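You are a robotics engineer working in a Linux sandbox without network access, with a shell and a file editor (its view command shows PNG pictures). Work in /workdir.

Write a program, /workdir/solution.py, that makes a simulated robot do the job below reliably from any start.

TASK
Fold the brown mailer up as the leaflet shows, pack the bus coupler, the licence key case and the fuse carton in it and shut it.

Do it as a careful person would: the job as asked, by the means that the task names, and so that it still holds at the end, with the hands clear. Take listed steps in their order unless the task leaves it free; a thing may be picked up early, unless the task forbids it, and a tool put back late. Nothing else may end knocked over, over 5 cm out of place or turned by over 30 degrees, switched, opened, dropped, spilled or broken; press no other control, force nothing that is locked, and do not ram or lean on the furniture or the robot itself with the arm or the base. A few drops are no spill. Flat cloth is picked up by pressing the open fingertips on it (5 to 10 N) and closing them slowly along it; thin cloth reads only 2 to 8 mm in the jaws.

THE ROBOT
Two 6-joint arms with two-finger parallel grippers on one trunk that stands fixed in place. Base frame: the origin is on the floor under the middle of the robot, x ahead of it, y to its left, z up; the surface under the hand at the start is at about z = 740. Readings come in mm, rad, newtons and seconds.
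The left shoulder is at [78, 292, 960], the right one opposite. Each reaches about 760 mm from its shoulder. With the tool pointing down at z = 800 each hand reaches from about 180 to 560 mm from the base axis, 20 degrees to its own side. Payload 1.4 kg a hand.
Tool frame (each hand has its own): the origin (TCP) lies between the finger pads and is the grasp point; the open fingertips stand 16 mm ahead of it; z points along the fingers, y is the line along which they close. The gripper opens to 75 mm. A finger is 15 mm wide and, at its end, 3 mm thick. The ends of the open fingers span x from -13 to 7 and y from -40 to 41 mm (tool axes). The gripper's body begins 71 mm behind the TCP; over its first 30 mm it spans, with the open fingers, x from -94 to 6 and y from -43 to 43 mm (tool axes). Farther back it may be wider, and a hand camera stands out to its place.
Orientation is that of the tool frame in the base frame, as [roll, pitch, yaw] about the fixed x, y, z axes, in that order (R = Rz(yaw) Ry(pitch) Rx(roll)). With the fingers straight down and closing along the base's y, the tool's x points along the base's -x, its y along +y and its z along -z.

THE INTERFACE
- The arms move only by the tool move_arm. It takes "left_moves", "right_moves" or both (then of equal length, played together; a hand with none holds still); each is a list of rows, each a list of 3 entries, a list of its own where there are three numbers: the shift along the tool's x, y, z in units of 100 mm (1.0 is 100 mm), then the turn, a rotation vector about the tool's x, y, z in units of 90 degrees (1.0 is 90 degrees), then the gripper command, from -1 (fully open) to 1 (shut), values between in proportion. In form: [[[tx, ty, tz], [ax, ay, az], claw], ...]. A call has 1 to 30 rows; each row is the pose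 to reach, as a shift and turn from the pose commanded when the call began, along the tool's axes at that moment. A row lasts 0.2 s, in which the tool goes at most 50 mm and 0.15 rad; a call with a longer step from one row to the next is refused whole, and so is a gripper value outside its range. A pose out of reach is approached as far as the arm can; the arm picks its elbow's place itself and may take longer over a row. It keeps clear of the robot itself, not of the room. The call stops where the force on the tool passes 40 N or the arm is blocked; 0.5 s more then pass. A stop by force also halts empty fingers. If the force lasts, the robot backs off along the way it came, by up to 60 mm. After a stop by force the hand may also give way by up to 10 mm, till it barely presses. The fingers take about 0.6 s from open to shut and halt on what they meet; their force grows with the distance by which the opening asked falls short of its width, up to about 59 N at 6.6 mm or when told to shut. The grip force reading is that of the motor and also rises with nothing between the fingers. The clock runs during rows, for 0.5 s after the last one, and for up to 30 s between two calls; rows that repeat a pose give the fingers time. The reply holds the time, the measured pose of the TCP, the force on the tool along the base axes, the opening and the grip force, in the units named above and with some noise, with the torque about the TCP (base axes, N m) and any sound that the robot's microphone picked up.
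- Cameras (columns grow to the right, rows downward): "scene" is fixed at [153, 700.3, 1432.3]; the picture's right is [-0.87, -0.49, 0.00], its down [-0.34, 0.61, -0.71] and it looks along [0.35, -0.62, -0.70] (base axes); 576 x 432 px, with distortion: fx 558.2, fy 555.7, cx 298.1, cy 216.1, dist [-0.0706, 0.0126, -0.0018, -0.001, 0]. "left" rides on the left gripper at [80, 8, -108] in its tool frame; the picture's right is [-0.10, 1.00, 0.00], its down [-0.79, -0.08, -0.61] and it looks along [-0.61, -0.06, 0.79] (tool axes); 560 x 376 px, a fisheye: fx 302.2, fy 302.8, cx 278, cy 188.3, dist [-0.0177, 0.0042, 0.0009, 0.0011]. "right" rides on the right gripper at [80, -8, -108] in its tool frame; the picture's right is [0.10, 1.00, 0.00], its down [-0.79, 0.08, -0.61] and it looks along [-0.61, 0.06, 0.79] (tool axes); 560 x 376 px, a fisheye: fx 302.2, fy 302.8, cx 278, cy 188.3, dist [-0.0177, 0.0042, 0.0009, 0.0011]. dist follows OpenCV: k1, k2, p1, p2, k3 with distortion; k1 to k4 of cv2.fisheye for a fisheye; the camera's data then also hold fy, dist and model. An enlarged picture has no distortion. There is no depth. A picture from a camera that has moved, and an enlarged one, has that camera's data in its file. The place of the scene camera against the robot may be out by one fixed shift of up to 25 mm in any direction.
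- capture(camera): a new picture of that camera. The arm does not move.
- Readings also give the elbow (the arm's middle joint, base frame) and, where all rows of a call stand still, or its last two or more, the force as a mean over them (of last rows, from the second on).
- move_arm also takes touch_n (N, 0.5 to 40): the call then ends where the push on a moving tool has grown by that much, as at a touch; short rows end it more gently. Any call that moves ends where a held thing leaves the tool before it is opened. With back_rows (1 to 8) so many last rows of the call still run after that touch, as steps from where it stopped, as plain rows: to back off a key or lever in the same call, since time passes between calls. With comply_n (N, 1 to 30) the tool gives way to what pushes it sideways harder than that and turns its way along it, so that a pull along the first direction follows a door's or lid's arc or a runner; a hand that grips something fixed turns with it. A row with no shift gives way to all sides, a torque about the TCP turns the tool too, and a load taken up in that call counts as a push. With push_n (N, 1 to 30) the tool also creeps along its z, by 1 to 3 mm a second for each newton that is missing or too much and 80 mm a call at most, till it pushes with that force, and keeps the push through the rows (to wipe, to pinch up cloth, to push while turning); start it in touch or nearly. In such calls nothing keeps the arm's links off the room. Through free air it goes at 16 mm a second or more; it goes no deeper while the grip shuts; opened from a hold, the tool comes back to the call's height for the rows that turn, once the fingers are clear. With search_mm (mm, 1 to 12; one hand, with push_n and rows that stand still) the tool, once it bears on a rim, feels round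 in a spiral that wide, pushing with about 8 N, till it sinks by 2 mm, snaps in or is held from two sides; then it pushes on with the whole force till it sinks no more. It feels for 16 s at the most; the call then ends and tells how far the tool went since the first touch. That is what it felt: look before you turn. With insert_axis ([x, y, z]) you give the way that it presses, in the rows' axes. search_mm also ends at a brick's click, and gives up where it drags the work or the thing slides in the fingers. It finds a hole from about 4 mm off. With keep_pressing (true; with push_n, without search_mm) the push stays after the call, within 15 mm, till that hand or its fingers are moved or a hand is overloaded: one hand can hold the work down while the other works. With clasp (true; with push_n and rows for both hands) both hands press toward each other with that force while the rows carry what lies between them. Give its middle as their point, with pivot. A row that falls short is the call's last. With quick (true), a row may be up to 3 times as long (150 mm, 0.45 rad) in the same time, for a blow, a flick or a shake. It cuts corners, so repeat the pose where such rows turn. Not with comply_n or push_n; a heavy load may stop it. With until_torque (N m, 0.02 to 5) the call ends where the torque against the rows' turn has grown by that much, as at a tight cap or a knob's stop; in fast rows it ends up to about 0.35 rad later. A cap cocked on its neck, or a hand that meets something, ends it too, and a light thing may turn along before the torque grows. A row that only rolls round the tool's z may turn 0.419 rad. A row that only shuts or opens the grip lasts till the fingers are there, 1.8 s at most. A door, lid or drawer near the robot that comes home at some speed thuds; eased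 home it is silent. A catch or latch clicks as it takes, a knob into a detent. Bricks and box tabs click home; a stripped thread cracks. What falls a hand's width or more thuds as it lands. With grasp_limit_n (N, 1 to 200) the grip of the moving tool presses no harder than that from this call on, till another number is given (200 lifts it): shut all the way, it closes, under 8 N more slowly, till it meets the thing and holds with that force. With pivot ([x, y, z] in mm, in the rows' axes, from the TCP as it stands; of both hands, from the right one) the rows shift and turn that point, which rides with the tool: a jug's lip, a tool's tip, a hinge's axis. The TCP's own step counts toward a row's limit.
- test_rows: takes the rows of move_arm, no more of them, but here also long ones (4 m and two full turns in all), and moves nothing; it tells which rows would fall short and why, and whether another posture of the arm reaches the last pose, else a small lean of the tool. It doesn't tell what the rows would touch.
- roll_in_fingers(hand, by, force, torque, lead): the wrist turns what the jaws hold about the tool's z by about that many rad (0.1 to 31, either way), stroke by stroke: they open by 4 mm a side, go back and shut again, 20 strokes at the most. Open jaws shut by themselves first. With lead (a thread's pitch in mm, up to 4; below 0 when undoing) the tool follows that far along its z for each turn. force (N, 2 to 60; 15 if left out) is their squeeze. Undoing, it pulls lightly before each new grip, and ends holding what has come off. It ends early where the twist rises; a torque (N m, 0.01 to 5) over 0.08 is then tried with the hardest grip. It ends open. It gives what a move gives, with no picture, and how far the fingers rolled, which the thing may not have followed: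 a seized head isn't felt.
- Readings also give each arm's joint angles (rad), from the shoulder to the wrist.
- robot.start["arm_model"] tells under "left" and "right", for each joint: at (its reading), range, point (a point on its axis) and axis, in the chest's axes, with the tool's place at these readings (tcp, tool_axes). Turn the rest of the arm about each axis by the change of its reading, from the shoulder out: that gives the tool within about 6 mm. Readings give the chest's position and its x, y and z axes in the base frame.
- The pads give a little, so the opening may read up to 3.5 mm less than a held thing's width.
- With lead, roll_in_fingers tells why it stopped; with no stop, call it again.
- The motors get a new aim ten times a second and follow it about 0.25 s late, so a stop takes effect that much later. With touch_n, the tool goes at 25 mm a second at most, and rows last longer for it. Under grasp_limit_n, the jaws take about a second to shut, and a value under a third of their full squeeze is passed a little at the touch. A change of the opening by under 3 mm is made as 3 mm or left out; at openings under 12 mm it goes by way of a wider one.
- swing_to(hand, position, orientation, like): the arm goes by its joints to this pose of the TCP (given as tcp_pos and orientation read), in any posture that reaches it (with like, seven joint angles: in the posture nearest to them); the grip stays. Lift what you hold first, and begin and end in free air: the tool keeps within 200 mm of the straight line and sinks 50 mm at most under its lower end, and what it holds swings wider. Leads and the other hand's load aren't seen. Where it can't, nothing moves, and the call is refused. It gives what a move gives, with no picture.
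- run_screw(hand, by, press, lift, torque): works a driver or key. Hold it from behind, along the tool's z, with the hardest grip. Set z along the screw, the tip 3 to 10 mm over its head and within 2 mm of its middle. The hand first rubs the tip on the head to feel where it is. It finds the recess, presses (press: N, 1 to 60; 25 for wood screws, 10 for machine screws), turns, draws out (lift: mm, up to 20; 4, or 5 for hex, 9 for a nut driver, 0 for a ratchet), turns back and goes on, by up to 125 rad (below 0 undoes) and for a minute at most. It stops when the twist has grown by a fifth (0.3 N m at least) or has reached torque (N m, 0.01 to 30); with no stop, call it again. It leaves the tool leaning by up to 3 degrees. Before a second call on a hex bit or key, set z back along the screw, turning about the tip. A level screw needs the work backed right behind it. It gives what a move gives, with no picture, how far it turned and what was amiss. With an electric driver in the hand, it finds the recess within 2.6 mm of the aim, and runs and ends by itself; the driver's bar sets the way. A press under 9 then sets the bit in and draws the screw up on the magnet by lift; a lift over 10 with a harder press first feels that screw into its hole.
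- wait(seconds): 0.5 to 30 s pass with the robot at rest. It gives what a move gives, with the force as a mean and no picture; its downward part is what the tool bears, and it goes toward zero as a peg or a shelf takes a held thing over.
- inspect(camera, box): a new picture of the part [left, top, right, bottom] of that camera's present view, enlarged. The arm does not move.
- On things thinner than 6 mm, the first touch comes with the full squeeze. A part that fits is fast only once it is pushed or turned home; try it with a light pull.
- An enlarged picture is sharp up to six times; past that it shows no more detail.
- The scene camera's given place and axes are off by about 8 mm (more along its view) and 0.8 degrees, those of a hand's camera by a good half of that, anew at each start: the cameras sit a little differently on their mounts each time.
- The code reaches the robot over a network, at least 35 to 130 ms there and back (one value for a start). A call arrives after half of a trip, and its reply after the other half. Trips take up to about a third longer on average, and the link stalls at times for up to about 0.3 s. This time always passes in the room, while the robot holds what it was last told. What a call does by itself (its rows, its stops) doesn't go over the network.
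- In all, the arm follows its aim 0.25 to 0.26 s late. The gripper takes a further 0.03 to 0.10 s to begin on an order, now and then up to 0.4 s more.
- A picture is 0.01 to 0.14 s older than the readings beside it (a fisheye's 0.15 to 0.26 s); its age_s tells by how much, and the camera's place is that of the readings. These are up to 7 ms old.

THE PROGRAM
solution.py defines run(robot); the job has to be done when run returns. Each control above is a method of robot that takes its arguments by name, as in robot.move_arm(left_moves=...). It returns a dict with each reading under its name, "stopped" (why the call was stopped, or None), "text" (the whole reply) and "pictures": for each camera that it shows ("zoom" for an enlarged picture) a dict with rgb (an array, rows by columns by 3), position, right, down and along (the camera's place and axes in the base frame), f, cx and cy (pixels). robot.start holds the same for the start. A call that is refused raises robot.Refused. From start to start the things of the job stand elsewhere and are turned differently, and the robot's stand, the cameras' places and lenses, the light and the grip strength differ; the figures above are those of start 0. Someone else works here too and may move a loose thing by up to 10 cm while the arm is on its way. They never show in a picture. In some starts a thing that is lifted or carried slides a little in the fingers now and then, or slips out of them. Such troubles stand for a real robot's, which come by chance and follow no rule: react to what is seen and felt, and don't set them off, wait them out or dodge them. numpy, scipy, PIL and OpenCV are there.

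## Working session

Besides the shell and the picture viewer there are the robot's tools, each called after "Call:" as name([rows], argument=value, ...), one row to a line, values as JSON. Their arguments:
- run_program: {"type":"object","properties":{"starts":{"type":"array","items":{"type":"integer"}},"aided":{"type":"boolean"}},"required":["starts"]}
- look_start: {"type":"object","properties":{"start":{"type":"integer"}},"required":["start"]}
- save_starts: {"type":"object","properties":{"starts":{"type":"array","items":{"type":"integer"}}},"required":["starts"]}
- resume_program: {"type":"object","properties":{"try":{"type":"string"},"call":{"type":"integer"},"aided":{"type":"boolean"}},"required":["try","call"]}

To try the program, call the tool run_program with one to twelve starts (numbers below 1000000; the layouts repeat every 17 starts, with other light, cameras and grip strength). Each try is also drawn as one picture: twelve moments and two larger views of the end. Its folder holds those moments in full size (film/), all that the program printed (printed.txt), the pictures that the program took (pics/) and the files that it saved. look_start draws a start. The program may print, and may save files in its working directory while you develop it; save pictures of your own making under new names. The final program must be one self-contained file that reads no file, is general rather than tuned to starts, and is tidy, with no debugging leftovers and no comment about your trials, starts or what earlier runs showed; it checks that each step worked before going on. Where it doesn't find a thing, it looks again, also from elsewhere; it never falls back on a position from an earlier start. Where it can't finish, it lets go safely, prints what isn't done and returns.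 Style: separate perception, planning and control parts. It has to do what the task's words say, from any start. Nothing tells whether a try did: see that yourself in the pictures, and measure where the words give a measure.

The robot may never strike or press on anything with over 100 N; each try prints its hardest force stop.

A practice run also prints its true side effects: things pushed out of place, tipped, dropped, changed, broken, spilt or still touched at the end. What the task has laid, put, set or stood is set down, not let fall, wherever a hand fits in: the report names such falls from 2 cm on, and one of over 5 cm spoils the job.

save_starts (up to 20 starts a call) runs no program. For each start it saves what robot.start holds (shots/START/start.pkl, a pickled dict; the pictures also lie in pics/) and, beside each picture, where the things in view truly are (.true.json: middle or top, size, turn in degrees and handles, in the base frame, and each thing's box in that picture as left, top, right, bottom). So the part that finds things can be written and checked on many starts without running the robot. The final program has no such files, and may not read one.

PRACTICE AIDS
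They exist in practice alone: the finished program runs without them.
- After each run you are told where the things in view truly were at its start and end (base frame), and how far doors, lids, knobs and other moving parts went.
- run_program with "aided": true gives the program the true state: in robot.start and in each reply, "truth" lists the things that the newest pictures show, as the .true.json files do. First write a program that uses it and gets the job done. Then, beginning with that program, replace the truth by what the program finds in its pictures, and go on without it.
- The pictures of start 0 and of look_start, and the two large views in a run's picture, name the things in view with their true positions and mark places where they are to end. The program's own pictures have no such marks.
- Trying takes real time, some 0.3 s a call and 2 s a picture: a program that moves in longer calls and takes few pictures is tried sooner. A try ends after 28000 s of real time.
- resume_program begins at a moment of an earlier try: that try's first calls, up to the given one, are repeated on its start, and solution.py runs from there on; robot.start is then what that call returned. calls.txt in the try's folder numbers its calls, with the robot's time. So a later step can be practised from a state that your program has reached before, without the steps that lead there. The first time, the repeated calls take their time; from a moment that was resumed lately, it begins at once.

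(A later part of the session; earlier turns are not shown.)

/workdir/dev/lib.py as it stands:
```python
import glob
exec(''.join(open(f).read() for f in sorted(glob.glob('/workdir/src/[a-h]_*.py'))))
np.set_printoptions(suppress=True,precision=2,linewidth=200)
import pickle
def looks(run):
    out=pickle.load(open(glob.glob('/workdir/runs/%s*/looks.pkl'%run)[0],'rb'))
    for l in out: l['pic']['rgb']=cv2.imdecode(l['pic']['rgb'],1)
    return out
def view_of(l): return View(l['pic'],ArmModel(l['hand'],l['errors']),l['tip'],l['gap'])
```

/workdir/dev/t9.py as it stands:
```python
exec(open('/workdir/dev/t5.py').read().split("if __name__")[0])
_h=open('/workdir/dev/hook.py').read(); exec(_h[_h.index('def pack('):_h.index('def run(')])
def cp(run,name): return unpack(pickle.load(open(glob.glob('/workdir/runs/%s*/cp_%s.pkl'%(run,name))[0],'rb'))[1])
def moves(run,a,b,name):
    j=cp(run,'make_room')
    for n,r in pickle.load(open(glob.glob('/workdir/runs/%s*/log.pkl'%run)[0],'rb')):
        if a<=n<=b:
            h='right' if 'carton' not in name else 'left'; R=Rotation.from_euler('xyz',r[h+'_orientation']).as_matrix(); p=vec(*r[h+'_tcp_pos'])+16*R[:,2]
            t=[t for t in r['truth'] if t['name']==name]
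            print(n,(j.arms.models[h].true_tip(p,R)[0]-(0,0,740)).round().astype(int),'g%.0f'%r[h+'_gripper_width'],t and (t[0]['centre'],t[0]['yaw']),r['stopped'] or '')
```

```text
truly, at the end (base frame, mm): brown mailer middle [405.0, -1.0, 741.0], turned -87.0 degrees; licence key case middle [400.0, -13.0, 767.0], turned 94.0 degrees; fuse carton middle [401.0, 2.0, 783.0], turned -86.0 degrees; earplugs middle [402.0, -510.0, 762.0], turned -90.0 degrees; brown mailer left wall top middle [401.0, 84.0, 813.0], turned to 88.8 degrees (shut 90.0, open 0.0); brown mailer right wall top middle [409.0, -86.0, 812.0], turned to 91.0 degrees (shut 90.0, open 0.0); brown mailer left outer wall middle [401.0, 88.0, 777.0], turned to 89.6 degrees (shut 90.0, open 0.0); brown mailer right outer wall middle [410.0, -89.0, 777.0], turned to 89.6 degrees (shut 90.0, open 0.0); brown mailer left inner wall middle [402.0, 80.0, 778.0], turned to 90.6 degrees (shut 90.0, open 0.0); brown mailer left lid wing middle [404.0, 77.0, 784.0], turned to 89.2 degrees (shut 90.0, open 0.0); brown mailer right inner wall middle [409.0, -82.0, 778.0], turned to 88.4 degrees (shut 90.0, open 0.0); brown mailer right lid wing middle [411.0, -78.0, 784.0], turned to 89.2 degrees (shut 90.0, open 0.0); brown mailer front wall middle [354.0, -3.0, 777.0], turned to 89.4 degrees (shut 90.0, open 0.0); brown mailer tuck flap middle [357.0, -3.0, 776.0], turned to 87.9 degrees (shut 90.0, open 0.0); brown mailer lid middle [406.0, -1.0, 810.0], turned to 91.7 degrees (shut 90.0, open 0.0); folded blue t-shirt middle [595.0, -462.0, 771.0], turned -89.0 degrees
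truly, parts that move: brown mailer left front ear turns from 90 (shut) to 0 (open) degrees: -0 at the start, -8.9 to 155.6 on the way, 89.5 at the end; brown mailer front wall turns from 90 (shut) to 0 (open) degrees: 0 at the start, -0.1 to 139.4 on the way, 89.4 at the end; brown mailer left outer wall turns from 90 (shut) to 0 (open) degrees: -0 at the start, -0.5 to 90.3 on the way, 89.6 at the end; brown mailer left wall top turns from 90 (shut) to 0 (open) degrees: -0 at the start, -0 to 92 on the way, 88.8 at the end; brown mailer left inner wall turns from 90 (shut) to 0 (open) degrees: -0 at the start, -0 to 113.4 on the way, 90.6 at the end; brown mailer right front ear turns from 90 (shut) to 0 (open) degrees: -0 at the start, -8.9 to 151.5 on the way, 89.5 at the end; brown mailer left back ear turns from 90 (shut) to 0 (open) degrees: 0 at the start, -23.7 to 149.5 on the way, 89.5 at the end; brown mailer back wall turns from 90 (shut) to 0 (open) degrees: -0 at the start, -0 to 145.2 on the way, 91 at the end

start 33: the program ran to its end; ended at 1008 s after 454 calls; force stops 0; side effects: none; picture: runs/081_start33/film.png
truly, at the start (base frame, mm): brown mailer middle [294.0, -49.0, 741.0], turned -112.0 degrees; bus coupler middle [287.0, -300.0, 748.0], turned 95.0 degrees; brown mailer inside top [297.0, -50.0, 743.0], turned -112.0 degrees; licence key case middle [456.0, -303.0, 748.0], turned 50.0 degrees; fuse carton middle [599.0, 262.0, 748.0], turned -145.0 degrees; brown mailer left front ear middle [256.0, 84.0, 741.0], turned to -0.0 degrees (shut 90.0, open 0.0); brown mailer right back ear middle [332.0, -181.0, 741.0], turned to 0.0 degrees (shut 90.0, open 0.0); brown mailer left outer wall middle [341.0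, 66.0, 741.0], turned to -0.0 degrees (shut 90.0, open 0.0); brown mailer right lid wing middle [413.0, -209.0, 741.0], turned to 0.0 degrees (shut 90.0, open 0.0); brown mailer front wall middle [214.0, -15.0, 741.0], turned to 0.0 degrees (shut 90.0, open 0.0); brown mailer left wall top middle [356.0, 102.0, 741.0], turned to -0.0 degrees (shut 90.0, open 0.0); brown mailer right wall top middle [231.0, -199.0, 741.0], turned to -0.0 degrees (shut 90.0, open 0.0); brown mailer right inner wall middle [217.0, -234.0, 741.0], turned to -0.0 degrees (shut 90.0, open 0.0); brown mailer right outer wall middle [246.0, -163.0, 741.0], turned to -0.0 degrees (shut 90.0, open 0.0); brown mailer left inner wall middle [370.0, 137.0, 741.0], turned to -0.0 degrees (shut 90.0, open 0.0); brown mailer left back ear middle [414.0, 18.0, 741.0], turned to 0.0 degrees (shut 90.0, open 0.0)
truly, at the end (base frame, mm): brown mailer middle [400.0, 4.0, 741.0], turned -87.0 degrees; bus coupler middle [398.0, -6.0, 751.0], turned -86.0 degrees; brown mailer inside top [404.0, 4.0, 743.0], turned -87.0 degrees; licence key case middle [396.0, -4.0, 767.0], turned 95.0 degrees; fuse carton middle [393.0, 5.0, 783.0], turned 95.0 degrees; earplugs middle [252.0, -560.0, 762.0], turned -90.0 degrees; brown mailer left wall top middle [396.0, 89.0, 813.0], turned to 89.1 degrees (shut 90.0, open 0.0); brown mailer right wall top middle [404.0, -81.0, 813.0], turned to 90.2 degrees (shut 90.0, open 0.0); folded blue t-shirt middle [445.0, -512.0, 771.0], turned -89.0 degrees; brown mailer left outer wall middle [396.0, 92.0, 777.0], turned to 89.6 degrees (shut 90.0, open 0.0); folded blue t-shirt middle [448.0, -508.0, 750.0], turned -91.0 degrees; brown mailer right outer wall middle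 [404.0, -85.0, 777.0], turned to 89.6 degrees (shut 90.0, open 0.0); brown mailer left lid wing middle [398.0, 81.0, 784.0], turned to 89.2 degrees (shut 90.0, open 0.0); brown mailer left inner wall middle [396.0, 85.0, 778.0], turned to 90.3 degrees (shut 90.0, open 0.0); brown mailer right inner wall middle [403.0, -78.0, 778.0], turned to 89.3 degrees (shut 90.0, open 0.0); brown mailer right lid wing middle [406.0, -74.0, 784.0], turned to 89.2 degrees (shut 90.0, open 0.0)
truly, parts that move: brown mailer left front ear turns from 90 (shut) to 0 (open) degrees: -0 at the start, -7.1 to 152.3 on the way, 89.5 at the end; brown mailer right back ear turns from 90 (shut) to 0 (open) degrees: 0 at the start, -26.9 to 146 on the way, 89.5 at the end; brown mailer left outer wall turns from 90 (shut) to 0 (open) degrees: -0 at the start, -0 to 90.2 on the way, 89.6 at the end; brown mailer right lid wing turns from 90 (shut) to 0 (open) degrees: 0 at the start, 0 to 150.6 on the way, 89.2 at the end; brown mailer front wall turns from 90 (shut) to 0 (open) degrees: 0 at the start, 0 to 138.5 on the way, 89.3 at the end; brown mailer left wall top turns from 90 (shut) to 0 (open) degrees: -0 at the start, -0 to 93.4 on the way, 89.1 at the end; brown mailer right wall top turns from 90 (shut) to 0 (open) degrees: -0 at the start, -0 to 95 on the way, 90.2 at the end; brown mailer right inner wall turns from 90 (shut) to 0 (open) degrees: -0 at the start, -0.1 to 111.5 on the way, 89.3 at the end

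start 18: the program ran to its end; ended at 1035 s after 470 calls; force stops 0; side effects: none; picture: runs/081_start18/film.png
truly, at the start (base frame, mm): brown mailer middle [427.0, 135.0, 741.0], turned 88.0 degrees; bus coupler middle [369.0, -219.0, 748.0], turned 3.0 degrees; brown mailer inside top [423.0, 135.0, 743.0], turned 88.0 degrees; licence key case middle [609.0, -133.0, 748.0], turned -153.0 degrees; fuse carton middle [476.0, 418.0, 748.0], turned 94.0 degrees; brown mailer right back ear middle [345.0, 245.0, 741.0], turned to 0.0 degrees (shut 90.0, open 0.0); brown mailer back wall middle [340.0, 138.0, 741.0], turned to -0.0 degrees (shut 90.0, open 0.0); brown mailer left inner wall middle [420.0, -66.0, 741.0], turned to -0.0 degrees (shut 90.0, open 0.0); brown mailer left wall top middle [422.0, -28.0, 741.0], turned to -0.0 degrees (shut 90.0, open 0.0); brown mailer right lid wing middle [258.0, 244.0, 741.0], turned to 0.0 degrees (shut 90.0, open 0.0); brown mailer left back ear middle [338.0, 30.0, 741.0], turned to 0.0 degrees (shut 90.0, open 0.0); brown mailer lid middle [254.0, 141.0, 741.0], turned to -0.0 degrees (shut 90.0, open 0.0); brown mailer right outer wall middle [431.0, 259.0, 741.0], turned to -0.0 degrees (shut 90.0, open 0.0); brown mailer left lid wing middle [252.0, 37.0, 741.0], turned to 0.0 degrees (shut 90.0, open 0.0); brown mailer left outer wall middle [423.0, 11.0, 741.0], turned to -0.0 degrees (shut 90.0, open 0.0); brown mailer right wall top middle [432.0, 298.0, 741.0], turned to -0.0 degrees (shut 90.0, open 0.0)
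truly, at the end (base frame, mm): brown mailer middle [396.0, 5.0, 741.0], turned -89.0 degrees; bus coupler middle [388.0, -2.0, 751.0], turned 92.0 degrees; brown mailer inside top [400.0, 5.0, 743.0], turned -89.0 degrees; licence key case middle [389.0, -8.0, 767.0], turned -89.0 degrees; fuse carton middle [387.0, 3.0, 783.0], turned -88.0 degrees; earplugs middle [252.0, -460.0, 762.0], turned -90.0 degrees; folded blue t-shirt middle [445.0, -412.0, 771.0], turned -89.0 degrees; folded blue t-shirt middle [448.0, -408.0, 750.0], turned -91.0 degrees; brown mailer left wall top middle [395.0, 90.0, 812.0], turned to 91.2 degrees (shut 90.0, open 0.0); brown mailer right wall top middle [396.0, -81.0, 813.0], turned to 88.5 degrees (shut 90.0, open 0.0); brown mailer left outer wall middle [395.0, 93.0, 777.0], turned to 89.6 degrees (shut 90.0, open 0.0); brown mailer right outer wall middle [396.0, -84.0, 777.0], turned to 89.6 degrees (shut 90.0, open 0.0); brown mailer left lid wing middle [397.0, 82.0, 784.0], turned to 89.2 degrees (shut 90.0, open 0.0); brown mailer left inner wall middle [395.0, 86.0, 778.0], turned to 88.2 degrees (shut 90.0, open 0.0); brown mailer right inner wall middle [396.0, -77.0, 778.0], turned to 90.9 degrees (shut 90.0, open 0.0); brown mailer right lid wing middle [399.0, -73.0, 784.0], turned to 89.2 degrees (shut 90.0, open 0.0)
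truly, parts that move: brown mailer right back ear turns from 90 (shut) to 0 (open) degrees: 0 at the start, -25.7 to 145.7 on the way, 89.5 at the end; brown mailer back wall turns from 90 (shut) to 0 (open) degrees: -0 at the start, -0 to 145.9 on the way, 91.1 at the end; brown mailer left inner wall turns from 90 (shut) to 0 (open) degrees: -0 at the start, -0 to 110.8 on the way, 88.2 at the end; brown mailer left wall top turns from 90 (shut) to 0 (open) degrees: -0 at the start, -0 to 97.7 on the way, 91.2 at the end; brown mailer right lid wing turns from 90 (shut) to 0 (open) degrees: 0 at the start, 0 to 148.8 on the way, 89.2 at the end; brown mailer left back ear turns from 90 (shut) to 0 (open) degrees: 0 at the start, -25.7 to 151.7 on the way, 89.5 at the end; brown mailer lid turns from 90 (shut) to 0 (open) degrees: -0 at the start, -6.4 to 91.6 on the way, 91.6 at the end; brown mailer right outer wall turns from 90 (shut) to 0 (open) degrees: -0 at the start, -0 to 90 on the way, 89.6 at the end

start 20: the program ran to its end; ended at 991 s after 464 calls; force stops 0; side effects: none; picture: runs/081_start20/film.png
truly, at the start (base frame, mm): brown mailer middle [353.0, 80.0, 741.0], turned -114.0 degrees; bus coupler middle [523.0, -153.0, 748.0], turned 22.0 degrees; brown mailer inside top [357.0, 78.0, 743.0], turned -114.0 degrees; licence key case middle [311.0, -207.0, 748.0], turned -157.0 degrees; fuse carton middle [613.0, 321.0, 748.0], turned -33.0 degrees; brown mailer left front ear middle [319.0, 213.0, 741.0], turned to -0.0 degrees (shut 90.0, open 0.0); brown mailer left outer wall middle [404.0, 193.0, 741.0], turned to -0.0 degrees (shut 90.0, open 0.0); brown mailer left wall top middle [420.0, 228.0,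 741.0], turned to -0.0 degrees (shut 90.0, open 0.0); brown mailer front wall middle [274.0, 115.0, 741.0], turned to 0.0 degrees (shut 90.0, open 0.0); brown mailer left inner wall middle [435.0, 263.0, 741.0], turned to -0.0 degrees (shut 90.0, open 0.0); brown mailer right wall top middle [286.0, -69.0, 741.0], turned to -0.0 degrees (shut 90.0, open 0.0); brown mailer right inner wall middle [271.0, -104.0, 741.0], turned to -0.0 degrees (shut 90.0, open 0.0); brown mailer right outer wall middle [302.0, -34.0, 741.0], turned to -0.0 degrees (shut 90.0, open 0.0); brown mailer left back ear middle [475.0, 143.0, 741.0], turned to 0.0 degrees (shut 90.0, open 0.0); brown mailer right front ear middle [231.0, 16.0, 741.0], turned to -0.0 degrees (shut 90.0, open 0.0); brown mailer right back ear middle [387.0, -54.0, 741.0], turned to 0.0 degrees (shut 90.0, open 0.0)
truly, at the end (base frame, mm): brown mailer middle [402.0, -7.0, 741.0], turned -89.0 degrees; licence key case middle [394.0, -14.0, 767.0], turned -86.0 degrees; fuse carton middle [392.0, -1.0, 783.0], turned -86.0 degrees; earplugs middle [302.0, -560.0, 762.0], turned -90.0 degrees; brown mailer left wall top middle [400.0, 78.0, 813.0], turned to 89.1 degrees (shut 90.0, open 0.0); brown mailer right wall top middle [404.0, -92.0, 813.0], turned to 88.6 degrees (shut 90.0, open 0.0); brown mailer left front ear middle [371.0, 77.0, 776.0], turned to 89.5 degrees (shut 90.0, open 0.0); brown mailer left outer wall middle [400.0, 81.0, 777.0], turned to 89.6 degrees (shut 90.0, open 0.0); brown mailer right outer wall middle [404.0, -96.0, 777.0], turned to 89.6 degrees (shut 90.0, open 0.0); brown mailer left inner wall middle [401.0, 74.0, 778.0], turned to 90.3 degrees (shut 90.0, open 0.0);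 brown mailer left lid wing middle [403.0, 70.0, 784.0], turned to 89.4 degrees (shut 90.0, open 0.0); brown mailer right inner wall middle [404.0, -89.0, 778.0], turned to 90.8 degrees (shut 90.0, open 0.0); brown mailer right lid wing middle [406.0, -85.0, 784.0], turned to 89.2 degrees (shut 90.0, open 0.0); folded blue t-shirt middle [496.0, -512.0, 771.0], turned -89.0 degrees; folded blue t-shirt middle [499.0, -508.0, 750.0], turned -91.0 degrees; brown mailer lid middle [402.0, -7.0, 810.0], turned to 91.6 degrees (shut 90.0, open 0.0)
truly, parts that move: brown mailer left front ear turns from 90 (shut) to 0 (open) degrees: -0 at the start, -7.2 to 152.8 on the way, 89.5 at the end; brown mailer left outer wall turns from 90 (shut) to 0 (open) degrees: -0 at the start, -0 to 90.3 on the way, 89.6 at the end; brown mailer left wall top turns from 90 (shut) to 0 (open) degrees: -0 at the start, -0 to 96.6 on the way, 89.1 at the end; brown mailer front wall turns from 90 (shut) to 0 (open) degrees: 0 at the start, 0 to 138.6 on the way, 89.3 at the end; brown mailer left inner wall turns from 90 (shut) to 0 (open) degrees: -0 at the start, -0 to 112.5 on the way, 90.3 at the end; brown mailer right wall top turns from 90 (shut) to 0 (open) degrees: -0 at the start, -0 to 97.3 on the way, 88.6 at the end; brown mailer right inner wall turns from 90 (shut) to 0 (open) degrees: -0 at the start, -0 to 112 on the way, 90.8 at the end; brown mailer right outer wall turns from 90 (shut) to 0 (open) degrees: -0 at the start, -0 to 90.3 on the way, 89.6 at the end

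start 19: the program ran to its end; ended at 1021 s after 464 calls; force stops 0; side effects: none; picture: runs/081_start19/film.png
truly, at the start (base frame, mm): brown mailer middle [455.0, 53.0, 741.0], turned -71.0 degrees; bus coupler middle [283.0, -161.0, 748.0], turned 84.0 degrees; brown mailer inside top [459.0, 54.0, 743.0], turned -71.0 degrees; licence key case middle [553.0, -258.0, 748.0], turned 91.0 degrees; fuse carton middle [521.0, 296.0, 748.0], turned -171.0 degrees; brown mailer right front ear middle [410.0, -77.0, 741.0], turned to -0.0 degrees (shut 90.0, open 0.0); brown mailer right inner wall middle [521.0, -137.0, 741.0], turned to -0.0 degrees (shut 90.0, open 0.0); brown mailer right wall top middle [509.0, -101.0, 741.0], turned to -0.0 degrees (shut 90.0, open 0.0); brown mailer left front ear middle [339.0, 126.0, 741.0], turned to -0.0 degrees (shut 90.0, open 0.0); brown mailer right outer wall middle [496.0, -65.0, 741.0], turned to -0.0 degrees (shut 90.0, open 0.0); brown mailer front wall middle [373.0, 24.0, 741.0], turned to 0.0 degrees (shut 90.0, open 0.0); brown mailer left outer wall middle [414.0, 170.0, 741.0], turned to -0.0 degrees (shut 90.0, open 0.0); brown mailer left wall top middle [401.0, 206.0, 741.0], turned to -0.0 degrees (shut 90.0, open 0.0); brown mailer left inner wall middle [389.0, 242.0, 741.0], turned to -0.0 degrees (shut 90.0, open 0.0); brown mailer left back ear middle [500.0, 182.0, 741.0], turned to 0.0 degrees (shut 90.0, open 0.0); brown mailer right back ear middle [571.0, -21.0, 741.0], turned to 0.0 degrees (shut 90.0, open 0.0)
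truly, at the end (base frame, mm): brown mailer middle [403.0, 5.0, 741.0], turned -87.0 degrees; bus coupler middle [398.0, -1.0, 751.0], turned 95.0 degrees; brown mailer inside top [407.0, 5.0, 743.0], turned -87.0 degrees; licence key case middle [396.0, 0.0, 767.0], turned -83.0 degrees; fuse carton middle [395.0, 3.0, 783.0], turned 95.0 degrees; earplugs middle [302.0, -510.0, 762.0], turned -90.0 degrees; brown mailer left wall top middle [398.0, 90.0, 813.0], turned to 90.0 degrees (shut 90.0, open 0.0); brown mailer right wall top middle [408.0, -80.0, 813.0], turned to 89.9 degrees (shut 90.0, open 0.0); brown mailer left outer wall middle [398.0, 94.0, 777.0], turned to 89.6 degrees (shut 90.0, open 0.0); folded blue t-shirt middle [495.0, -462.0, 771.0], turned -89.0 degrees; brown mailer left lid wing middle [401.0, 83.0, 784.0], turned to 89.2 degrees (shut 90.0, open 0.0); brown mailer left inner wall middle [398.0, 86.0, 778.0], turned to 89.4 degrees (shut 90.0, open 0.0); brown mailer right outer wall middle [408.0, -83.0, 777.0], turned to 89.6 degrees (shut 90.0, open 0.0); brown mailer right inner wall middle [407.0, -76.0, 778.0], turned to 89.6 degrees (shut 90.0, open 0.0); brown mailer right lid wing middle [410.0, -72.0, 784.0], turned to 89.2 degrees (shut 90.0, open 0.0); folded blue t-shirt middle [498.0, -458.0, 750.0], turned -91.0 degrees
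truly, parts that move: brown mailer right front ear turns from 90 (shut) to 0 (open) degrees: -0 at the start, -6.5 to 149.3 on the way, 89.5 at the end; brown mailer right inner wall turns from 90 (shut) to 0 (open) degrees: -0 at the start, -0 to 112.4 on the way, 89.6 at the end; brown mailer right wall top turns from 90 (shut) to 0 (open) degrees: -0 at the start, -0 to 98 on the way, 89.9 at the end; brown mailer left front ear turns from 90 (shut) to 0 (open) degrees: -0 at the start, -6.5 to 153.6 on the way, 89.5 at the end; brown mailer right outer wall turns from 90 (shut) to 0 (open) degrees: -0 at the start, -0 to 90.3 on the way, 89.6 at the end; brown mailer front wall turns from 90 (shut) to 0 (open) degrees: 0 at the start, 0 to 138.2 on the way, 89.3 at the end; brown mailer left outer wall turns from 90 (shut) to 0 (open) degrees: -0 at the start, -0 to 90.3 on the way, 89.6 at the end; brown mailer left wall top turns from 90 (shut) to 0 (open) degrees: -0 at the start, -0 to 96.5 on the way, 90 at the end

start 22: the program ran to its end; ended at 1059 s after 485 calls; force stops 0; side effects: none; picture: runs/081_start22/film.png
truly, at the start (base frame, mm): brown mailer middle [418.0, 130.0, 741.0], turned -155.0 degrees; bus coupler middle [353.0, -191.0, 748.0], turned 147.0 degrees; brown mailer inside top [420.0, 126.0, 743.0], turned -155.0 degrees; licence key case middle [563.0, -192.0, 748.0], turned 76.0 degrees; fuse carton middle [636.0, 337.0, 748.0], turned -41.0 degrees; brown mailer right lid wing middle [399.0, -70.0, 741.0], turned to 0.0 degrees (shut 90.0, open 0.0); brown mailer right back ear middle [358.0, 6.0, 741.0], turned to 0.0 degrees (shut 90.0, open 0.0); brown mailer right wall top middle [271.0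, 60.0, 741.0], turned to -0.0 degrees (shut 90.0, open 0.0); brown mailer right inner wall middle [237.0, 43.0, 741.0], turned to -0.0 degrees (shut 90.0, open 0.0); brown mailer right front ear middle [284.0, 161.0, 741.0], turned to -0.0 degrees (shut 90.0, open 0.0); brown mailer right outer wall middle [306.0, 76.0, 741.0], turned to -0.0 degrees (shut 90.0, open 0.0); brown mailer lid middle [492.0, -26.0, 741.0], turned to -0.0 degrees (shut 90.0, open 0.0); brown mailer back wall middle [456.0, 51.0, 741.0], turned to -0.0 degrees (shut 90.0, open 0.0); brown mailer front wall middle [381.0, 208.0, 741.0], turned to 0.0 degrees (shut 90.0, open 0.0); brown mailer tuck flap middle [527.0, -100.0, 741.0], turned to -0.0 degrees (shut 90.0, open 0.0); brown mailer left front ear middle [479.0, 253.0, 741.0], turned to -0.0 degrees (shut 90.0, open 0.0)
truly, at the end (base frame, mm): brown mailer middle [394.0, 6.0, 741.0], turned -86.0 degrees; bus coupler middle [390.0, 0.0, 751.0], turned -86.0 degrees; licence key case middle [388.0, -2.0, 767.0], turned 95.0 degrees; fuse carton middle [387.0, 10.0, 783.0], turned -83.0 degrees; earplugs middle [302.0, -460.0, 762.0], turned -90.0 degrees; brown mailer left wall top middle [388.0, 91.0, 813.0], turned to 90.2 degrees (shut 90.0, open 0.0); folded blue t-shirt middle [496.0, -412.0, 771.0], turned -89.0 degrees; brown mailer right wall top middle [399.0, -79.0, 813.0], turned to 88.8 degrees (shut 90.0, open 0.0); brown mailer left outer wall middle [388.0, 95.0, 777.0], turned to 89.6 degrees (shut 90.0, open 0.0); folded blue t-shirt middle [498.0, -408.0, 750.0], turned -91.0 degrees; brown mailer left lid wing middle [391.0, 84.0, 784.0], turned to 89.2 degrees (shut 90.0, open 0.0); brown mailer left inner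 wall middle [389.0, 87.0, 778.0], turned to 89.2 degrees (shut 90.0, open 0.0); brown mailer right outer wall middle [399.0, -82.0, 777.0], turned to 89.6 degrees (shut 90.0, open 0.0); brown mailer right inner wall middle [399.0, -75.0, 778.0], turned to 90.6 degrees (shut 90.0, open 0.0); brown mailer right lid wing middle [401.0, -71.0, 784.0], turned to 89.2 degrees (shut 90.0, open 0.0); brown mailer lid middle [394.0, 6.0, 810.0], turned to 91.6 degrees (shut 90.0, open 0.0)
truly, parts that move: brown mailer right lid wing turns from 90 (shut) to 0 (open) degrees: 0 at the start, 0 to 148.4 on the way, 89.2 at the end; brown mailer right back ear turns from 90 (shut) to 0 (open) degrees: 0 at the start, -27.7 to 144.7 on the way, 89.5 at the end; brown mailer right wall top turns from 90 (shut) to 0 (open) degrees: -0 at the start, -0 to 98.2 on the way, 88.8 at the end; brown mailer right inner wall turns from 90 (shut) to 0 (open) degrees: -0 at the start, -0 to 112 on the way, 90.6 at the end; brown mailer right front ear turns from 90 (shut) to 0 (open) degrees: -0 at the start, -7.5 to 152.4 on the way, 89.5 at the end; brown mailer right outer wall turns from 90 (shut) to 0 (open) degrees: -0 at the start, -0 to 90.3 on the way, 89.6 at the end; brown mailer lid turns from 90 (shut) to 0 (open) degrees: -0 at the start, -7.3 to 91.6 on the way, 91.6 at the end; brown mailer back wall turns from 90 (shut) to 0 (open) degrees: -0 at the start, -0 to 146.6 on the way, 91.1 at the end

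start 23: the program ran to its end; ended at 1039 s after 485 calls; force stops 0; side effects: none; picture: runs/081_start23/film.png
truly, at the start (base frame, mm): brown mailer middle [346.0, 41.0, 741.0], turned -66.0 degrees; bus coupler middle [350.0, -237.0, 748.0], turned -165.0 degrees; brown mailer inside top [350.0, 43.0, 743.0], turned -66.0 degrees; licence key case middle [571.0, -109.0, 748.0], turned 35.0 degrees; fuse carton middle [446.0, 303.0, 748.0], turned 32.0 degrees; brown mailer left back ear middle [380.0, 174.0, 741.0], turned to 0.0 degrees (shut 90.0, open 0.0); brown mailer left outer wall middle [295.0, 154.0, 741.0], turned to -0.0 degrees (shut 90.0, open 0.0); brown mailer left wall top middle [279.0, 190.0, 741.0], turned to -0.0 degrees (shut 90.0, open 0.0); brown mailer left inner wall middle [264.0, 224.0, 741.0], turned to -0.0 degrees (shut 90.0, open 0.0); brown mailer left lid wing middle [460.0, 206.0, 741.0], turned to 0.0 degrees (shut 90.0, open 0.0); brown mailer back wall middle [425.0, 77.0, 741.0], turned to -0.0 degrees (shut 90.0, open 0.0); brown mailer left front ear middle [224.0, 104.0, 741.0], turned to -0.0 degrees (shut 90.0, open 0.0); brown mailer right front ear middle [312.0, -92.0, 741.0], turned to -0.0 degrees (shut 90.0, open 0.0); brown mailer lid middle [503.0, 112.0, 741.0], turned to -0.0 degrees (shut 90.0, open 0.0); brown mailer front wall middle [267.0, 6.0, 741.0], turned to 0.0 degrees (shut 90.0, open 0.0); brown mailer right outer wall middle [397.0, -72.0, 741.0], turned to -0.0 degrees (shut 90.0, open 0.0)
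truly, at the end (base frame, mm): brown mailer middle [380.0, 1.0, 741.0], turned -88.0 degrees; bus coupler middle [374.0, -5.0, 751.0], turned -87.0 degrees; licence key case middle [373.0, -9.0, 767.0], turned 93.0 degrees; fuse carton middle [369.0, 7.0, 783.0], turned -86.0 degrees; earplugs middle [252.0, -510.0, 762.0], turned -90.0 degrees; folded blue t-shirt middle [446.0, -462.0, 771.0], turned -89.0 degrees; brown mailer left wall top middle [377.0, 87.0, 813.0], turned to 89.9 degrees (shut 90.0, open 0.0); brown mailer right wall top middle [382.0, -84.0, 813.0], turned to 89.8 degrees (shut 90.0, open 0.0); folded blue t-shirt middle [448.0, -458.0, 750.0], turned -91.0 degrees; brown mailer left outer wall middle [377.0, 90.0, 777.0], turned to 89.6 degrees (shut 90.0, open 0.0); brown mailer right outer wall middle [382.0, -87.0, 777.0], turned to 89.6 degrees (shut 90.0, open 0.0); brown mailer left lid wing middle [380.0, 79.0, 784.0], turned to 89.2 degrees (shut 90.0, open 0.0); brown mailer left inner wall middle [377.0, 83.0, 778.0], turned to 89.5 degrees (shut 90.0, open 0.0); brown mailer right lid wing middle [384.0, -76.0, 784.0], turned to 89.2 degrees (shut 90.0, open 0.0); brown mailer right inner wall middle [382.0, -80.0, 778.0], turned to 89.6 degrees (shut 90.0, open 0.0); brown mailer lid middle [380.0, 1.0, 810.0], turned to 91.6 degrees (shut 90.0, open 0.0)
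truly, parts that move: brown mailer left back ear turns from 90 (shut) to 0 (open) degrees: 0 at the start, -25.2 to 151.3 on the way, 89.5 at the end; brown mailer left outer wall turns from 90 (shut) to 0 (open) degrees: -0 at the start, -0 to 90.3 on the way, 89.6 at the end; brown mailer left wall top turns from 90 (shut) to 0 (open) degrees: -0 at the start, -0 to 95.4 on the way, 89.9 at the end; brown mailer left inner wall turns from 90 (shut) to 0 (open) degrees: -0 at the start, -0 to 110.7 on the way, 89.5 at the end; brown mailer left lid wing turns from 90 (shut) to 0 (open) degrees: 0 at the start, 0 to 150.8 on the way, 89.2 at the end; brown mailer back wall turns from 90 (shut) to 0 (open) degrees: -0 at the start, -0 to 145.7 on the way, 91.1 at the end; brown mailer left front ear turns from 90 (shut) to 0 (open) degrees: -0 at the start, -8 to 156 on the way, 89.5 at the end; brown mailer right front ear turns from 90 (shut) to 0 (open) degrees: -0 at the start, -8 to 154.7 on the way, 89.5 at the end
```

```bash
cd /workdir
for s in 31 17 21 22; do echo "-- $s"; cut -c1-170 runs/081_start$s/out.txt; done; grep -H '^>>\|let_go\|FAIL' runs/081_*/out.txt | cut -c1-220; python3 dev/t12.py 081 | cut -c1-200
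```

```text
-- 31
gauge [-1.5  2.3  0.5]
[14, 2, 2, 2] Route(via=(435.3, -74.5, 35.2 deg), sideways=(390.0, 10.0, 90.0 deg), ahead=(395.0, 0.0, 0.0 deg)) {'bus coupler': (336.0, -365.0, -66.0 deg), 'licence key 
== make_room 91 t=182
obs 115 r 387,10,91 e-1,0,0 B84/85 F1/0 L4/-0
obs 138 r 387,12,90 e-1,0,-0 B65/70 F81/83 L15/-0
obs 151 r 399,-4,1 e-0,-3,0 B70/73 F88/87 L6/-0
== raise_ends 151 t=339
obs 171 r 399,-0,1 e-1,1,0 B63/63 F87/87 L-1/-0 rbe91/86 rfe85/89
obs 199 l 398,1,0 e-2,1,-0 B64/63 F90/88 L-2/-0 lbe86/86 lfe85/88
== turn_in_ears 199 t=468
obs 210 l 397,0,1 e-2,1,0 B87/86 F90/88 L-2/-0
obs 233 l 402,-3,0 e-2,1,-0 B85/84 F89/87 L-2/-0 lo87/90 lt89/90 li89/89
obs 281 r 405,-8,1 e-0,-3,-1 B94/91 F88/88 L-3/-0 ro2/0 rt0/1 ri-3/0
obs 304 r 407,-5,2 e0,-0,-1 B93/91 F88/88 L-2/-0 ro91/90 rt89/92 ri89/88
== roll_sides 304 t=725
>> 320 Starting with the bus coupler again: the bus coupler came down on something
let_go 320 the bus coupler came down on something
obs 336 r 401,-7,-1 e-1,-1,-1 B85/84 F88/87 L-4/-2
>> 358 Starting with the bus coupler again: the bus coupler came down on something
let_go 358 the bus coupler came down on something
obs 374 r 387,-7,-3 e-1,-1,-1 B85/84 F88/87 L-3/-2
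obs 406 r 380,-3,-6 e-2,-1,0 B82/84 F87/85 L0/-1
obs 428 r 381,-3,-7 e-2,-1,-0 B83/84 F87/85 L-0/-1
obs 450 l 381,-2,-6 e-2,0,0 B86/84 F86/85 L-6/-1
[15.7 -2.8 11. ] [ 3.3 -0.2 27. ] [ 1.2  9.6 43. ]
== pack_things 450 t=996
obs 489 r 373,-2,-6 e-2,-1,-0 B85/84 F86/85 L-0/1 rw89/88 T68/68
obs 501 l 388,5,1 e-1,0,0 B85/84 F91/89 L2/1
obs 519 l 388,5,1 e-1,2,0 B91/90 F90/89 L0/1 lw80/84
== fold_flaps 519 t=1150
obs 554 r 406,-21,-6 e-0,-0,-1 B93/91 F90/89 L17/20 T81/78
FAIL 554 <run_path>.Failure: the lid would not fold [('run', 1999), ('script', 2026), ('stages', 2018), ('shut', 1883), ('achieve', 1852)]
-- 17
gauge [-2.1  1.1  0.2]
[14, 2, 2, 2] Route(via=(320.2, 87.6, 32.7 deg), sideways=(350.0, 10.0, 90.0 deg), ahead=(395.0, 0.0, 0.0 deg)) {'bus coupler': (574.0, -249.0, 82.0 deg), 'licence key ca
== make_room 91 t=182
obs 115 r 341,19,83 e-1,-0,-0 B-1/0 F1/0 L1/-0
obs 139 r 341,18,83 e-1,-0,-1 B84/85 F1/0 L4/0
obs 162 r 340,19,83 e-2,0,-1 B70/71 F82/84 L-2/-0
obs 175 r 393,-5,0 e-1,-4,0 B69/72 F90/88 L8/-0
== raise_ends 175 t=412
obs 195 r 393,-2,0 e-1,-1,0 B63/63 F90/88 L-0/-0 rbe91/85 rfe81/88
obs 223 l 393,1,1 e0,1,0 B67/65 F89/88 L-2/-0 lbe94/90 lfe88/92
== turn_in_ears 223 t=543
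obs 234 l 393,1,1 e-0,1,0 B87/86 F89/88 L-1/-0
obs 257 l 399,-6,-0 e-0,0,-0 B84/84 F89/87 L-1/0 lo86/90 lt100/90 li86/89
obs 288 r 401,-3,0 e-0,-1,-1 B86/84 F89/88 L-2/0 ro88/90 rt89/91 ri89/89
== roll_sides 288 t=699
obs 324 r 402,-2,-1 e-0,-1,-0 B85/84 F89/88 L-4/-2
obs 346 r 402,-2,-1 e-1,-1,-1 B84/84 F89/88 L-3/-2
obs 368 l 403,-0,-1 e-0,0,-0 B84/84 F89/88 L-3/-2
[ 0.5 -6.6 11. ] [-1.5 -5.6 27. ] [-3.6  1.4 43. ]
== pack_things 368 t=841
obs 408 r 394,0,-2 e-0,-1,-1 B87/86 F89/88 L1/1 rw87/87 T74/74
obs 430 l 392,3,-1 e-1,1,0 B90/89 F90/88 L1/1 lw93/89
== fold_flaps 430 t=980
obs 465 r 394,6,5 e-1,-0,-1 B93/91 F89/89 L85/92 T113/88
== shut 465 t=1049
-- 21
gauge [-5.  -1.1 -0.6]
[14, 2, 2, 2, 2] Route(via=(412.4, 18.3, -11.4 deg), sideways=(390.0, 10.0, 90.0 deg), ahead=(395.0, 0.0, 0.0 deg)) {'bus coupler': (366.0, -320.0, 6.0 deg), 'licence key
== make_room 103 t=208
obs 127 r 373,5,83 e-0,-0,-0 B1/0 F1/0 L-1/-0
obs 151 r 372,4,83 e0,0,0 B83/85 F1/0 L7/1
obs 174 r 372,7,83 e0,1,-0 B70/71 F82/83 L2/-0
obs 187 r 397,-3,0 e0,-1,-0 B71/73 F88/87 L5/-0
== raise_ends 187 t=433
obs 207 r 397,-1,0 e0,0,-0 B63/62 F88/87 L-1/-0 rbe91/87 rfe88/90
obs 235 l 396,-1,1 e1,1,0 B64/63 F89/88 L-2/-0 lbe90/88 lfe88/89
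== turn_in_ears 235 t=561
obs 246 l 396,-1,1 e1,-0,0 B87/85 F89/88 L-2/-0
obs 269 l 401,-6,-1 e1,-1,1 B85/84 F88/88 L-3/-0 lo115/90 lt100/91 li89/88
obs 300 r 404,0,-0 e1,2,0 B85/84 F88/88 L-1/-0 ro86/90 rt101/91 ri87/88
== roll_sides 300 t=714
obs 326 r 404,0,-2 e1,0,-1 B84/84 F88/87 L-2/-2
obs 348 r 404,1,-2 e1,1,0 B84/84 F88/87 L-3/-2
obs 380 l 404,-0,-2 e1,-0,1 B85/84 F89/87 L-3/-1
[ 0.3 -1.5 11. ] [-1.6 -5.6 27. ] [-2.   9.4 43. ]
== pack_things 380 t=855
obs 420 r 397,1,-3 e1,1,-0 B87/86 F88/87 L1/1 rw94/87 T69/71
obs 442 l 396,0,-2 e1,1,0 B91/89 F89/88 L0/1 lw88/86
== fold_flaps 442 t=993
obs 477 r 397,2,1 e1,1,-1 B92/91 F89/89 L83/92 T109/88
== shut 477 t=1059
-- 22
gauge [ 2.7 -2.6 -0.7]
[14, 2, 2, 2, 2, 2] Route(via=(422.9, 126.4, -65.1 deg), sideways=(390.0, 10.0, 90.0 deg), ahead=(395.0, 0.0, 0.0 deg)) {'bus coupler': (290.0, -275.0, -34.0 deg), 'licen
== make_room 125 t=262
obs 149 r 383,8,88 e-1,1,1 B85/86 F1/0 L5/-0
obs 172 r 383,11,88 e-1,1,0 B72/71 F81/82 L-2/-0
obs 185 r 392,0,1 e-1,-2,0 B70/73 F90/88 L6/-0
== raise_ends 185 t=418
obs 205 r 392,2,1 e-1,-0,0 B64/63 F90/88 L-1/-0 rbe86/85 rfe84/90
obs 233 l 392,2,1 e1,-0,0 B65/64 F89/88 L-2/-0 lbe90/88 lfe88/92
== turn_in_ears 233 t=546
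obs 244 l 392,2,1 e1,-0,0 B88/86 F89/88 L-2/-0
obs 267 l 398,-2,-1 e1,-1,-0 B87/86 F88/88 L-2/-0 lo115/90 lt97/91 li89/88
obs 298 r 399,0,1 e-1,0,0 B86/86 F89/88 L-1/-0 ro88/90 rt89/90 ri89/90
== roll_sides 298 t=700
obs 324 r 400,1,-1 e0,0,-1 B84/84 F89/87 L-3/-2
obs 356 r 400,1,-1 e-1,1,0 B84/84 F88/87 L-2/-2
obs 388 l 402,1,-1 e1,1,1 B85/84 F88/87 L-4/-2
[-6.5 -2.2 11. ] [-10.5  -3.2  27. ] [-10.6   9.8  43. ]
== pack_things 388 t=857
obs 428 r 391,1,-2 e-0,0,-0 B86/86 F88/87 L2/1 rw87/86 T73/73
obs 450 l 393,2,-2 e2,1,0 B91/90 F87/88 L1/1 lw93/87
== fold_flaps 450 t=994
obs 485 r 396,3,3 e-1,-0,-1 B93/91 F89/89 L85/92 T109/88
== shut 485 t=1059
runs/081_start31/out.txt:>> 320 Starting with the bus coupler again: the bus coupler came down on something
runs/081_start31/out.txt:let_go 320 the bus coupler came down on something
runs/081_start31/out.txt:>> 358 Starting with the bus coupler again: the bus coupler came down on something
runs/081_start31/out.txt:let_go 358 the bus coupler came down on something
runs/081_start31/out.txt:FAIL 554 <run_path>.Failure: the lid would not fold [('run', 1999), ('script', 2026), ('stages', 2018), ('shut', 1883), ('achieve', 1852)]
81/17 l  [x14 y87 z16 F4,17 g10 r18 [91. 89.] CLICK] [x15 y86 z16 F4,17 g12 r19 [92. 88.]]
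81/17 r  [x20 y87 z16 F3,17 g10 r18 [92. 89.] CLICK] [x20 y86 z16 F4,17 g12 r18 [92. 87.]]
81/18 l  [x15 y87 z16 F5,19 g10 r20 [92. 88.] CLICK] [x15 y87 z16 F5,19 g13 r21 [93. 86.]]
81/18 r  [x19 y88 z15 F5,18 g10 r18 [91. 90.] CLICK] [x18 y87 z15 F4,18 g14 r17 [91. 88.]]
81/19 l  [x16 y87 z17 F5,19 g9 r19 [92. 89.] CLICK] [x15 y86 z16 F5,18 g13 r20 [92. 88.]]
81/19 r  [x14 y88 z16 F4,18 g10 r17 [92. 89.] CLICK] [x14 y87 z16 F4,18 g13 r19 [92. 87.]]
81/20 l  [x13 y89 z17 F4,19 g10 r20 [92. 89.] CLICK] [x13 y87 z17 F4,19 g12 r20 [92. 87.]]
81/20 r  [x16 y87 z15 F4,17 g10 r17 [91. 89.] CLICK] [x16 y86 z15 F4,17 g14 r19 [92. 88.]]
81/21 l  [x15 y87 z16 F4,19 g10 r18 [91. 89.] CLICK] [x15 y86 z16 F4,19 g12 r19 [92. 88.]]
81/21 r  [x20 y87 z15 F5,18 g9 r17 [90. 90.] CLICK] [x19 y86 z15 F5,19 g14 r18 [91. 88.]]
81/22 l  [x16 y87 z18 F4,19 g10 r20 [91. 89.] CLICK] [x16 y87 z17 F4,19 g12 r20 [92. 87.]]
81/22 r  [x18 y87 z15 F3,18 g10 r17 [92. 89.] CLICK] [x17 y84 z14 F4,18 g13 r18 [92. 88.]]
81/23 l  [x16 y88 z18 F4,19 g10 r22 [92. 89.] CLICK] [x17 y87 z18 F4,19 g14 r22 [92. 87.]]
81/23 r  [x14 y88 z17 F5,20 g10 r19 [92. 89.] CLICK] [x14 y86 z16 F5,20 g14 r20 [92. 87.]]
81/26 l  [x15 y88 z16 F4,19 g10 r19 [92. 88.] CLICK] [x15 y87 z16 F4,19 g13 r20 [92. 87.]]
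81/26 r  [x18 y86 z14 F5,17 g9 r17 [91. 89.] CLICK] [x17 y85 z13 F5,17 g13 r19 [92. 87.]]
81/27 l  [x11 y86 z16 F7,20 g10 r20 [92. 88.] CLICK] [x11 y85 z16 F7,19 g13 r22 [92. 87.]]
81/27 r  [x19 y87 z15 F5,18 g9 r17 [91. 89.] CLICK] [x19 y86 z15 F5,18 g13 r18 [91. 88.]]
81/31 l  [x15 y86 z15 F4,18 g10 r20 [91. 89.] CLICK] [x15 y85 z15 F4,18 g12 r19 [92. 87.]]
81/31 r  [x15 y84 z12 F3,16 g3 r16 [1.]] [x15 y80 z12 F3,15 g13 r15 [1.]] [x14 y83 z11 F3,18 g3 r19 [1.]] [x13 y80 z10 F3,17 g13 r18 [1.]] [x10 y85 z9 F3,21 g3 r20 [1.]] [x10 y81 z8 F3,21 g13 r20 [1.]
81/32 l  [x17 y87 z16 F2,17 g9 r17 [91. 89.] CLICK] [x16 y86 z16 F3,17 g13 r18 [92. 88.]]
81/32 r  [x15 y88 z24 F10,25 g9 r27 [ 70. 110.]] [x10 y87 z14 F6,20 g13 r21 [94. 86.] CLICK]
81/33 l  [x14 y87 z15 F5,18 g10 r20 [91. 89.] CLICK] [x14 y86 z15 F5,18 g14 r21 [92. 87.]]
81/33 r  [x18 y85 z15 F5,18 g10 r18 [92. 89.] CLICK] [x18 y85 z15 F4,18 g12 r19 [92. 87.]]
```

```bash
cd /workdir; cat dev/lg.py; python3 dev/lg.py 081_start31 234 262 | cut -c1-220
```

```text
"""lg.py RUN_startS from to [checkpoint for gauge]: tips in the true box frame and crease angles per move"""
import sys
exec(open('/workdir/dev/lib.py').read())
_h=open('/workdir/dev/hook.py').read(); exec(_h[_h.index('def pack('):_h.index('def run(')])
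np.set_printoptions(precision=0)
d=glob.glob('/workdir/runs/%s*'%sys.argv[1])[0]; a,b=int(sys.argv[2]),int(sys.argv[3]); only=sys.argv[4].split(',') if len(sys.argv)>4 else None
cps=sorted(glob.glob(d+'/cp_*.pkl'))
if cps: n,j,G,T=pickle.load(open(cps[0],'rb')); models=unpack(j).arms.models
else:
    import re,base64
    n,j,G,T=pickle.loads(base64.b64decode(re.search(r"STATE='([^']*)'",open(d+'/solution.py').read()).group(1))); models=unpack(j).arms.models
SHORT={'front wall':'F','back wall':'B','lid':'L','tuck flap':'T'}
f=None; f0=None; prev={}
for n,r in pickle.load(open(d+'/log.pkl','rb')):
    T={t['name']:t for t in r.get('truth',[])}
    if 'brown mailer' in T: t=T['brown mailer']; f=Frame(t['centre'][0]+G[0],t['centre'][1]+G[1],t['yaw']+90+G[2]); tilt=t['tilt']
    if not a<=n<=b or 'cmd' not in r: continue
    f0=f0 or f; s=''
    for h in HANDS:
        R=Rotation.from_euler('xyz',r[h+'_orientation']).as_matrix(); p=vec(*r[h+'_tcp_pos'])+16*R[:,2]
        tip=models[h].true_tip(p,R)[0]; q=inverse(h,p,R)[0]; F=np.linalg.lstsq(give(h,q),r['cmd'][h]-q,rcond=None)[0]
        if np.linalg.norm(f0.to_local(tip)[:2])<300: s+=' %s%s F%s g%.0f'%(h[0],f0.to_local(tip).astype(int),np.round(f0.R.T@F).astype(int),r[h+'_gripper_width'])
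    ang=' '.join('%s=%.0f'%(k,t['now']) for k,t in sorted((SHORT.get(n_[13:],''.join(w[0] for w in n_.split()[2:])),t) for n_,t in T.items() if 'now' in t) if (abs(t['now'])>1.5 and not only) or (only and k in only))
    snd=[w for w in ('click','thud','stopped') if w in r['text']]
    print(n,s.replace('[ ','[').replace('  ',' ').replace('  ',' '),'|',ang,'|',f0.to_local(f.origin)[:2].astype(int),'%.0f'%wrap(f.yaw-f0.yaw),'tilt %s'%tilt if tilt else '',*snd)
234  r[-56 -37 46] F[0 0 -1] g2 | B=84 F=87 lfe=89 liw=89 lwt=90 rbe=86 rfe=89 | [0 0] 0 
235  r[-67 -39 43] F[0 0 0] g45 | B=84 F=87 lfe=89 liw=89 lwt=90 rbe=86 rfe=89 | [0 0] 0 
236  r[-75 -140 160] F[0 0 -1] g45 | B=84 F=87 lwt=90 rbe=86 rfe=89 | [0 0] 0 
237  | lfe=89 liw=89 low=90 lwt=90 rfe=89 | [0 0] 0 
238  l[-72 143 161] F[0 -1 -2] g60 | B=84 F=87 lbe=89 lfe=89 liw=89 low=90 lwt=90 rfe=89 | [0 0] 0 
239  l[-67 42 48] F[0 0 -2] g60 | B=84 F=87 lbe=89 lfe=89 liw=89 low=90 lwt=90 rbe=86 rfe=89 | [0 0] 0 
240  l[-55 41 47] F[0 0 -1] g2 | B=84 F=87 lbe=89 lfe=89 liw=89 low=90 lwt=90 rbe=86 rfe=89 | [0 0] 0 
241  l[-55 43 45] F[ 0 -1 -15] g2 | B=84 F=88 lbe=89 lfe=89 liw=89 low=90 lwt=90 rbe=86 rfe=89 | [0 0] 0 
242  l[-56 43 45] F[ 0 -1 -15] g2 r[-28 -269 82] F[0 0 0] g0 | B=84 F=88 lbe=89 lfe=89 liw=89 low=90 lwt=90 rfe=89 | [0 0] 0 
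243  l[-56 52 56] F[0 0 1] g3 r[-30 -269 81] F[-1 0 0] g0 | B=84 F=88 lbe=89 lfe=89 liw=89 low=90 lwt=90 rfe=89 | [-1 13] 0 tilt 1
244  l[-56 52 56] F[0 0 2] g2 r[-28 -253 29] F[0 2 -1] g0 | B=84 F=88 lbe=89 lfe=89 liw=89 low=90 lwt=90 | [-1 13] 0 tilt 1
245  l[-56 52 56] F[0 0 1] g2 r[-30 -206 27] F[0 0 0] g0 | B=84 F=88 lbe=89 lfe=89 liw=89 low=90 lwt=90 | [-1 13] 0 tilt 1
246  l[-57 45 42] F[ 0 0 -14] g2 r[-30 -206 28] F[0 0 0] g0 | B=84 F=88 lbe=89 lfe=89 liw=89 low=90 lwt=90 rfe=88 | [ 0 -3] 1 
247  l[-57 45 42] F[ 0 0 -14] g2 r[-28 -91 113] F[1 2 0] g0 | B=84 F=88 lbe=89 lfe=89 liw=89 low=90 lwt=90 rbe=86 rfe=88 | [ 0 -3] 1 
249  l[-57 45 42] F[ 0 0 -14] g2 r[24 -77 30] F[1 0 -1] g29 | B=84 F=88 lbe=89 lfe=89 liw=89 low=90 lwt=90 rbe=88 rfe=89 | [ 0 -3] 1 
250  l[-57 46 42] F[ 0 0 -14] g2 r[26 -83 30] F[0 0 0] g2 | B=84 F=88 lbe=89 lfe=89 liw=90 low=90 lwt=90 rbe=93 rfe=93 | [ 1 -1] 2 
251  l[-57 46 42] F[ 0 0 -14] g2 r[26 -84 30] F[0 0 0] g3 | B=84 F=88 lbe=89 lfe=89 liw=90 low=90 lwt=90 rbe=93 rfe=92 | [ 1 -1] 2 
252  l[-57 46 42] F[ 0 0 -14] g2 r[19 -84 12] F[ 3 0 -16] g3 | B=91 F=88 lbe=90 lfe=89 liw=90 low=90 lwt=89 rbe=91 rfe=91 | [ 1 -1] 2 
253  l[-57 46 42] F[ 0 0 -14] g2 r[19 -80 11] F[ 2 -1 -15] g13 | B=91 F=88 lbe=90 lfe=89 liw=90 low=90 lwt=89 rbe=91 rfe=90 | [ 1 -1] 2 
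254  l[-57 46 42] F[ 0 0 -14] g2 r[24 -84 24] F[-2 0 2] g13 | B=91 F=88 lbe=90 lfe=89 liw=90 low=90 lwt=89 rbe=87 rfe=87 | [ 1 -1] 2 
255  l[-57 46 42] F[-1 0 -14] g2 r[24 -83 25] F[-2 -1 4] g2 | B=91 F=88 lbe=90 lfe=89 liw=90 low=90 lwt=89 rbe=93 rfe=94 | [ 1 -1] 2 
256  l[-57 46 42] F[-1 0 -14] g2 r[23 -84 24] F[-2 -1 4] g3 | B=91 F=88 lbe=90 lfe=89 liw=90 low=90 lwt=89 rbe=92 rfe=92 | [ 1 -1] 2 
257  l[-56 46 42] F[-1 0 -14] g2 r[18 -83 11] F[ 3 0 -18] g3 | B=91 F=88 lbe=90 lfe=89 liw=90 low=90 lwt=89 rbe=91 rfe=91 | [ 1 -1] 2 
258  l[-56 46 42] F[-1 0 -14] g2 r[18 -80 10] F[ 3 0 -17] g13 | B=91 F=88 lbe=90 lfe=89 liw=90 low=90 lwt=89 rbe=90 rfe=89 | [ 1 -1] 2 
259  l[-57 46 42] F[-1 0 -14] g2 r[22 -84 23] F[-1 0 2] g13 | B=91 F=88 lbe=90 lfe=89 liw=90 low=90 lwt=89 rbe=87 rfe=86 | [ 1 -1] 2 
260  l[-57 46 42] F[ 0 -1 -14] g2 r[22 -84 23] F[-2 -1 4] g2 | B=91 F=88 lbe=90 lfe=89 liw=90 low=90 lwt=89 rbe=92 rfe=93 | [ 1 -1] 2 
261  l[-57 46 42] F[ 0 -1 -14] g2 r[22 -84 24] F[-2 -1 4] g3 | B=91 F=88 lbe=90 lfe=89 liw=90 low=90 lwt=89 rbe=92 rfe=91 | [ 1 -1] 2 
```

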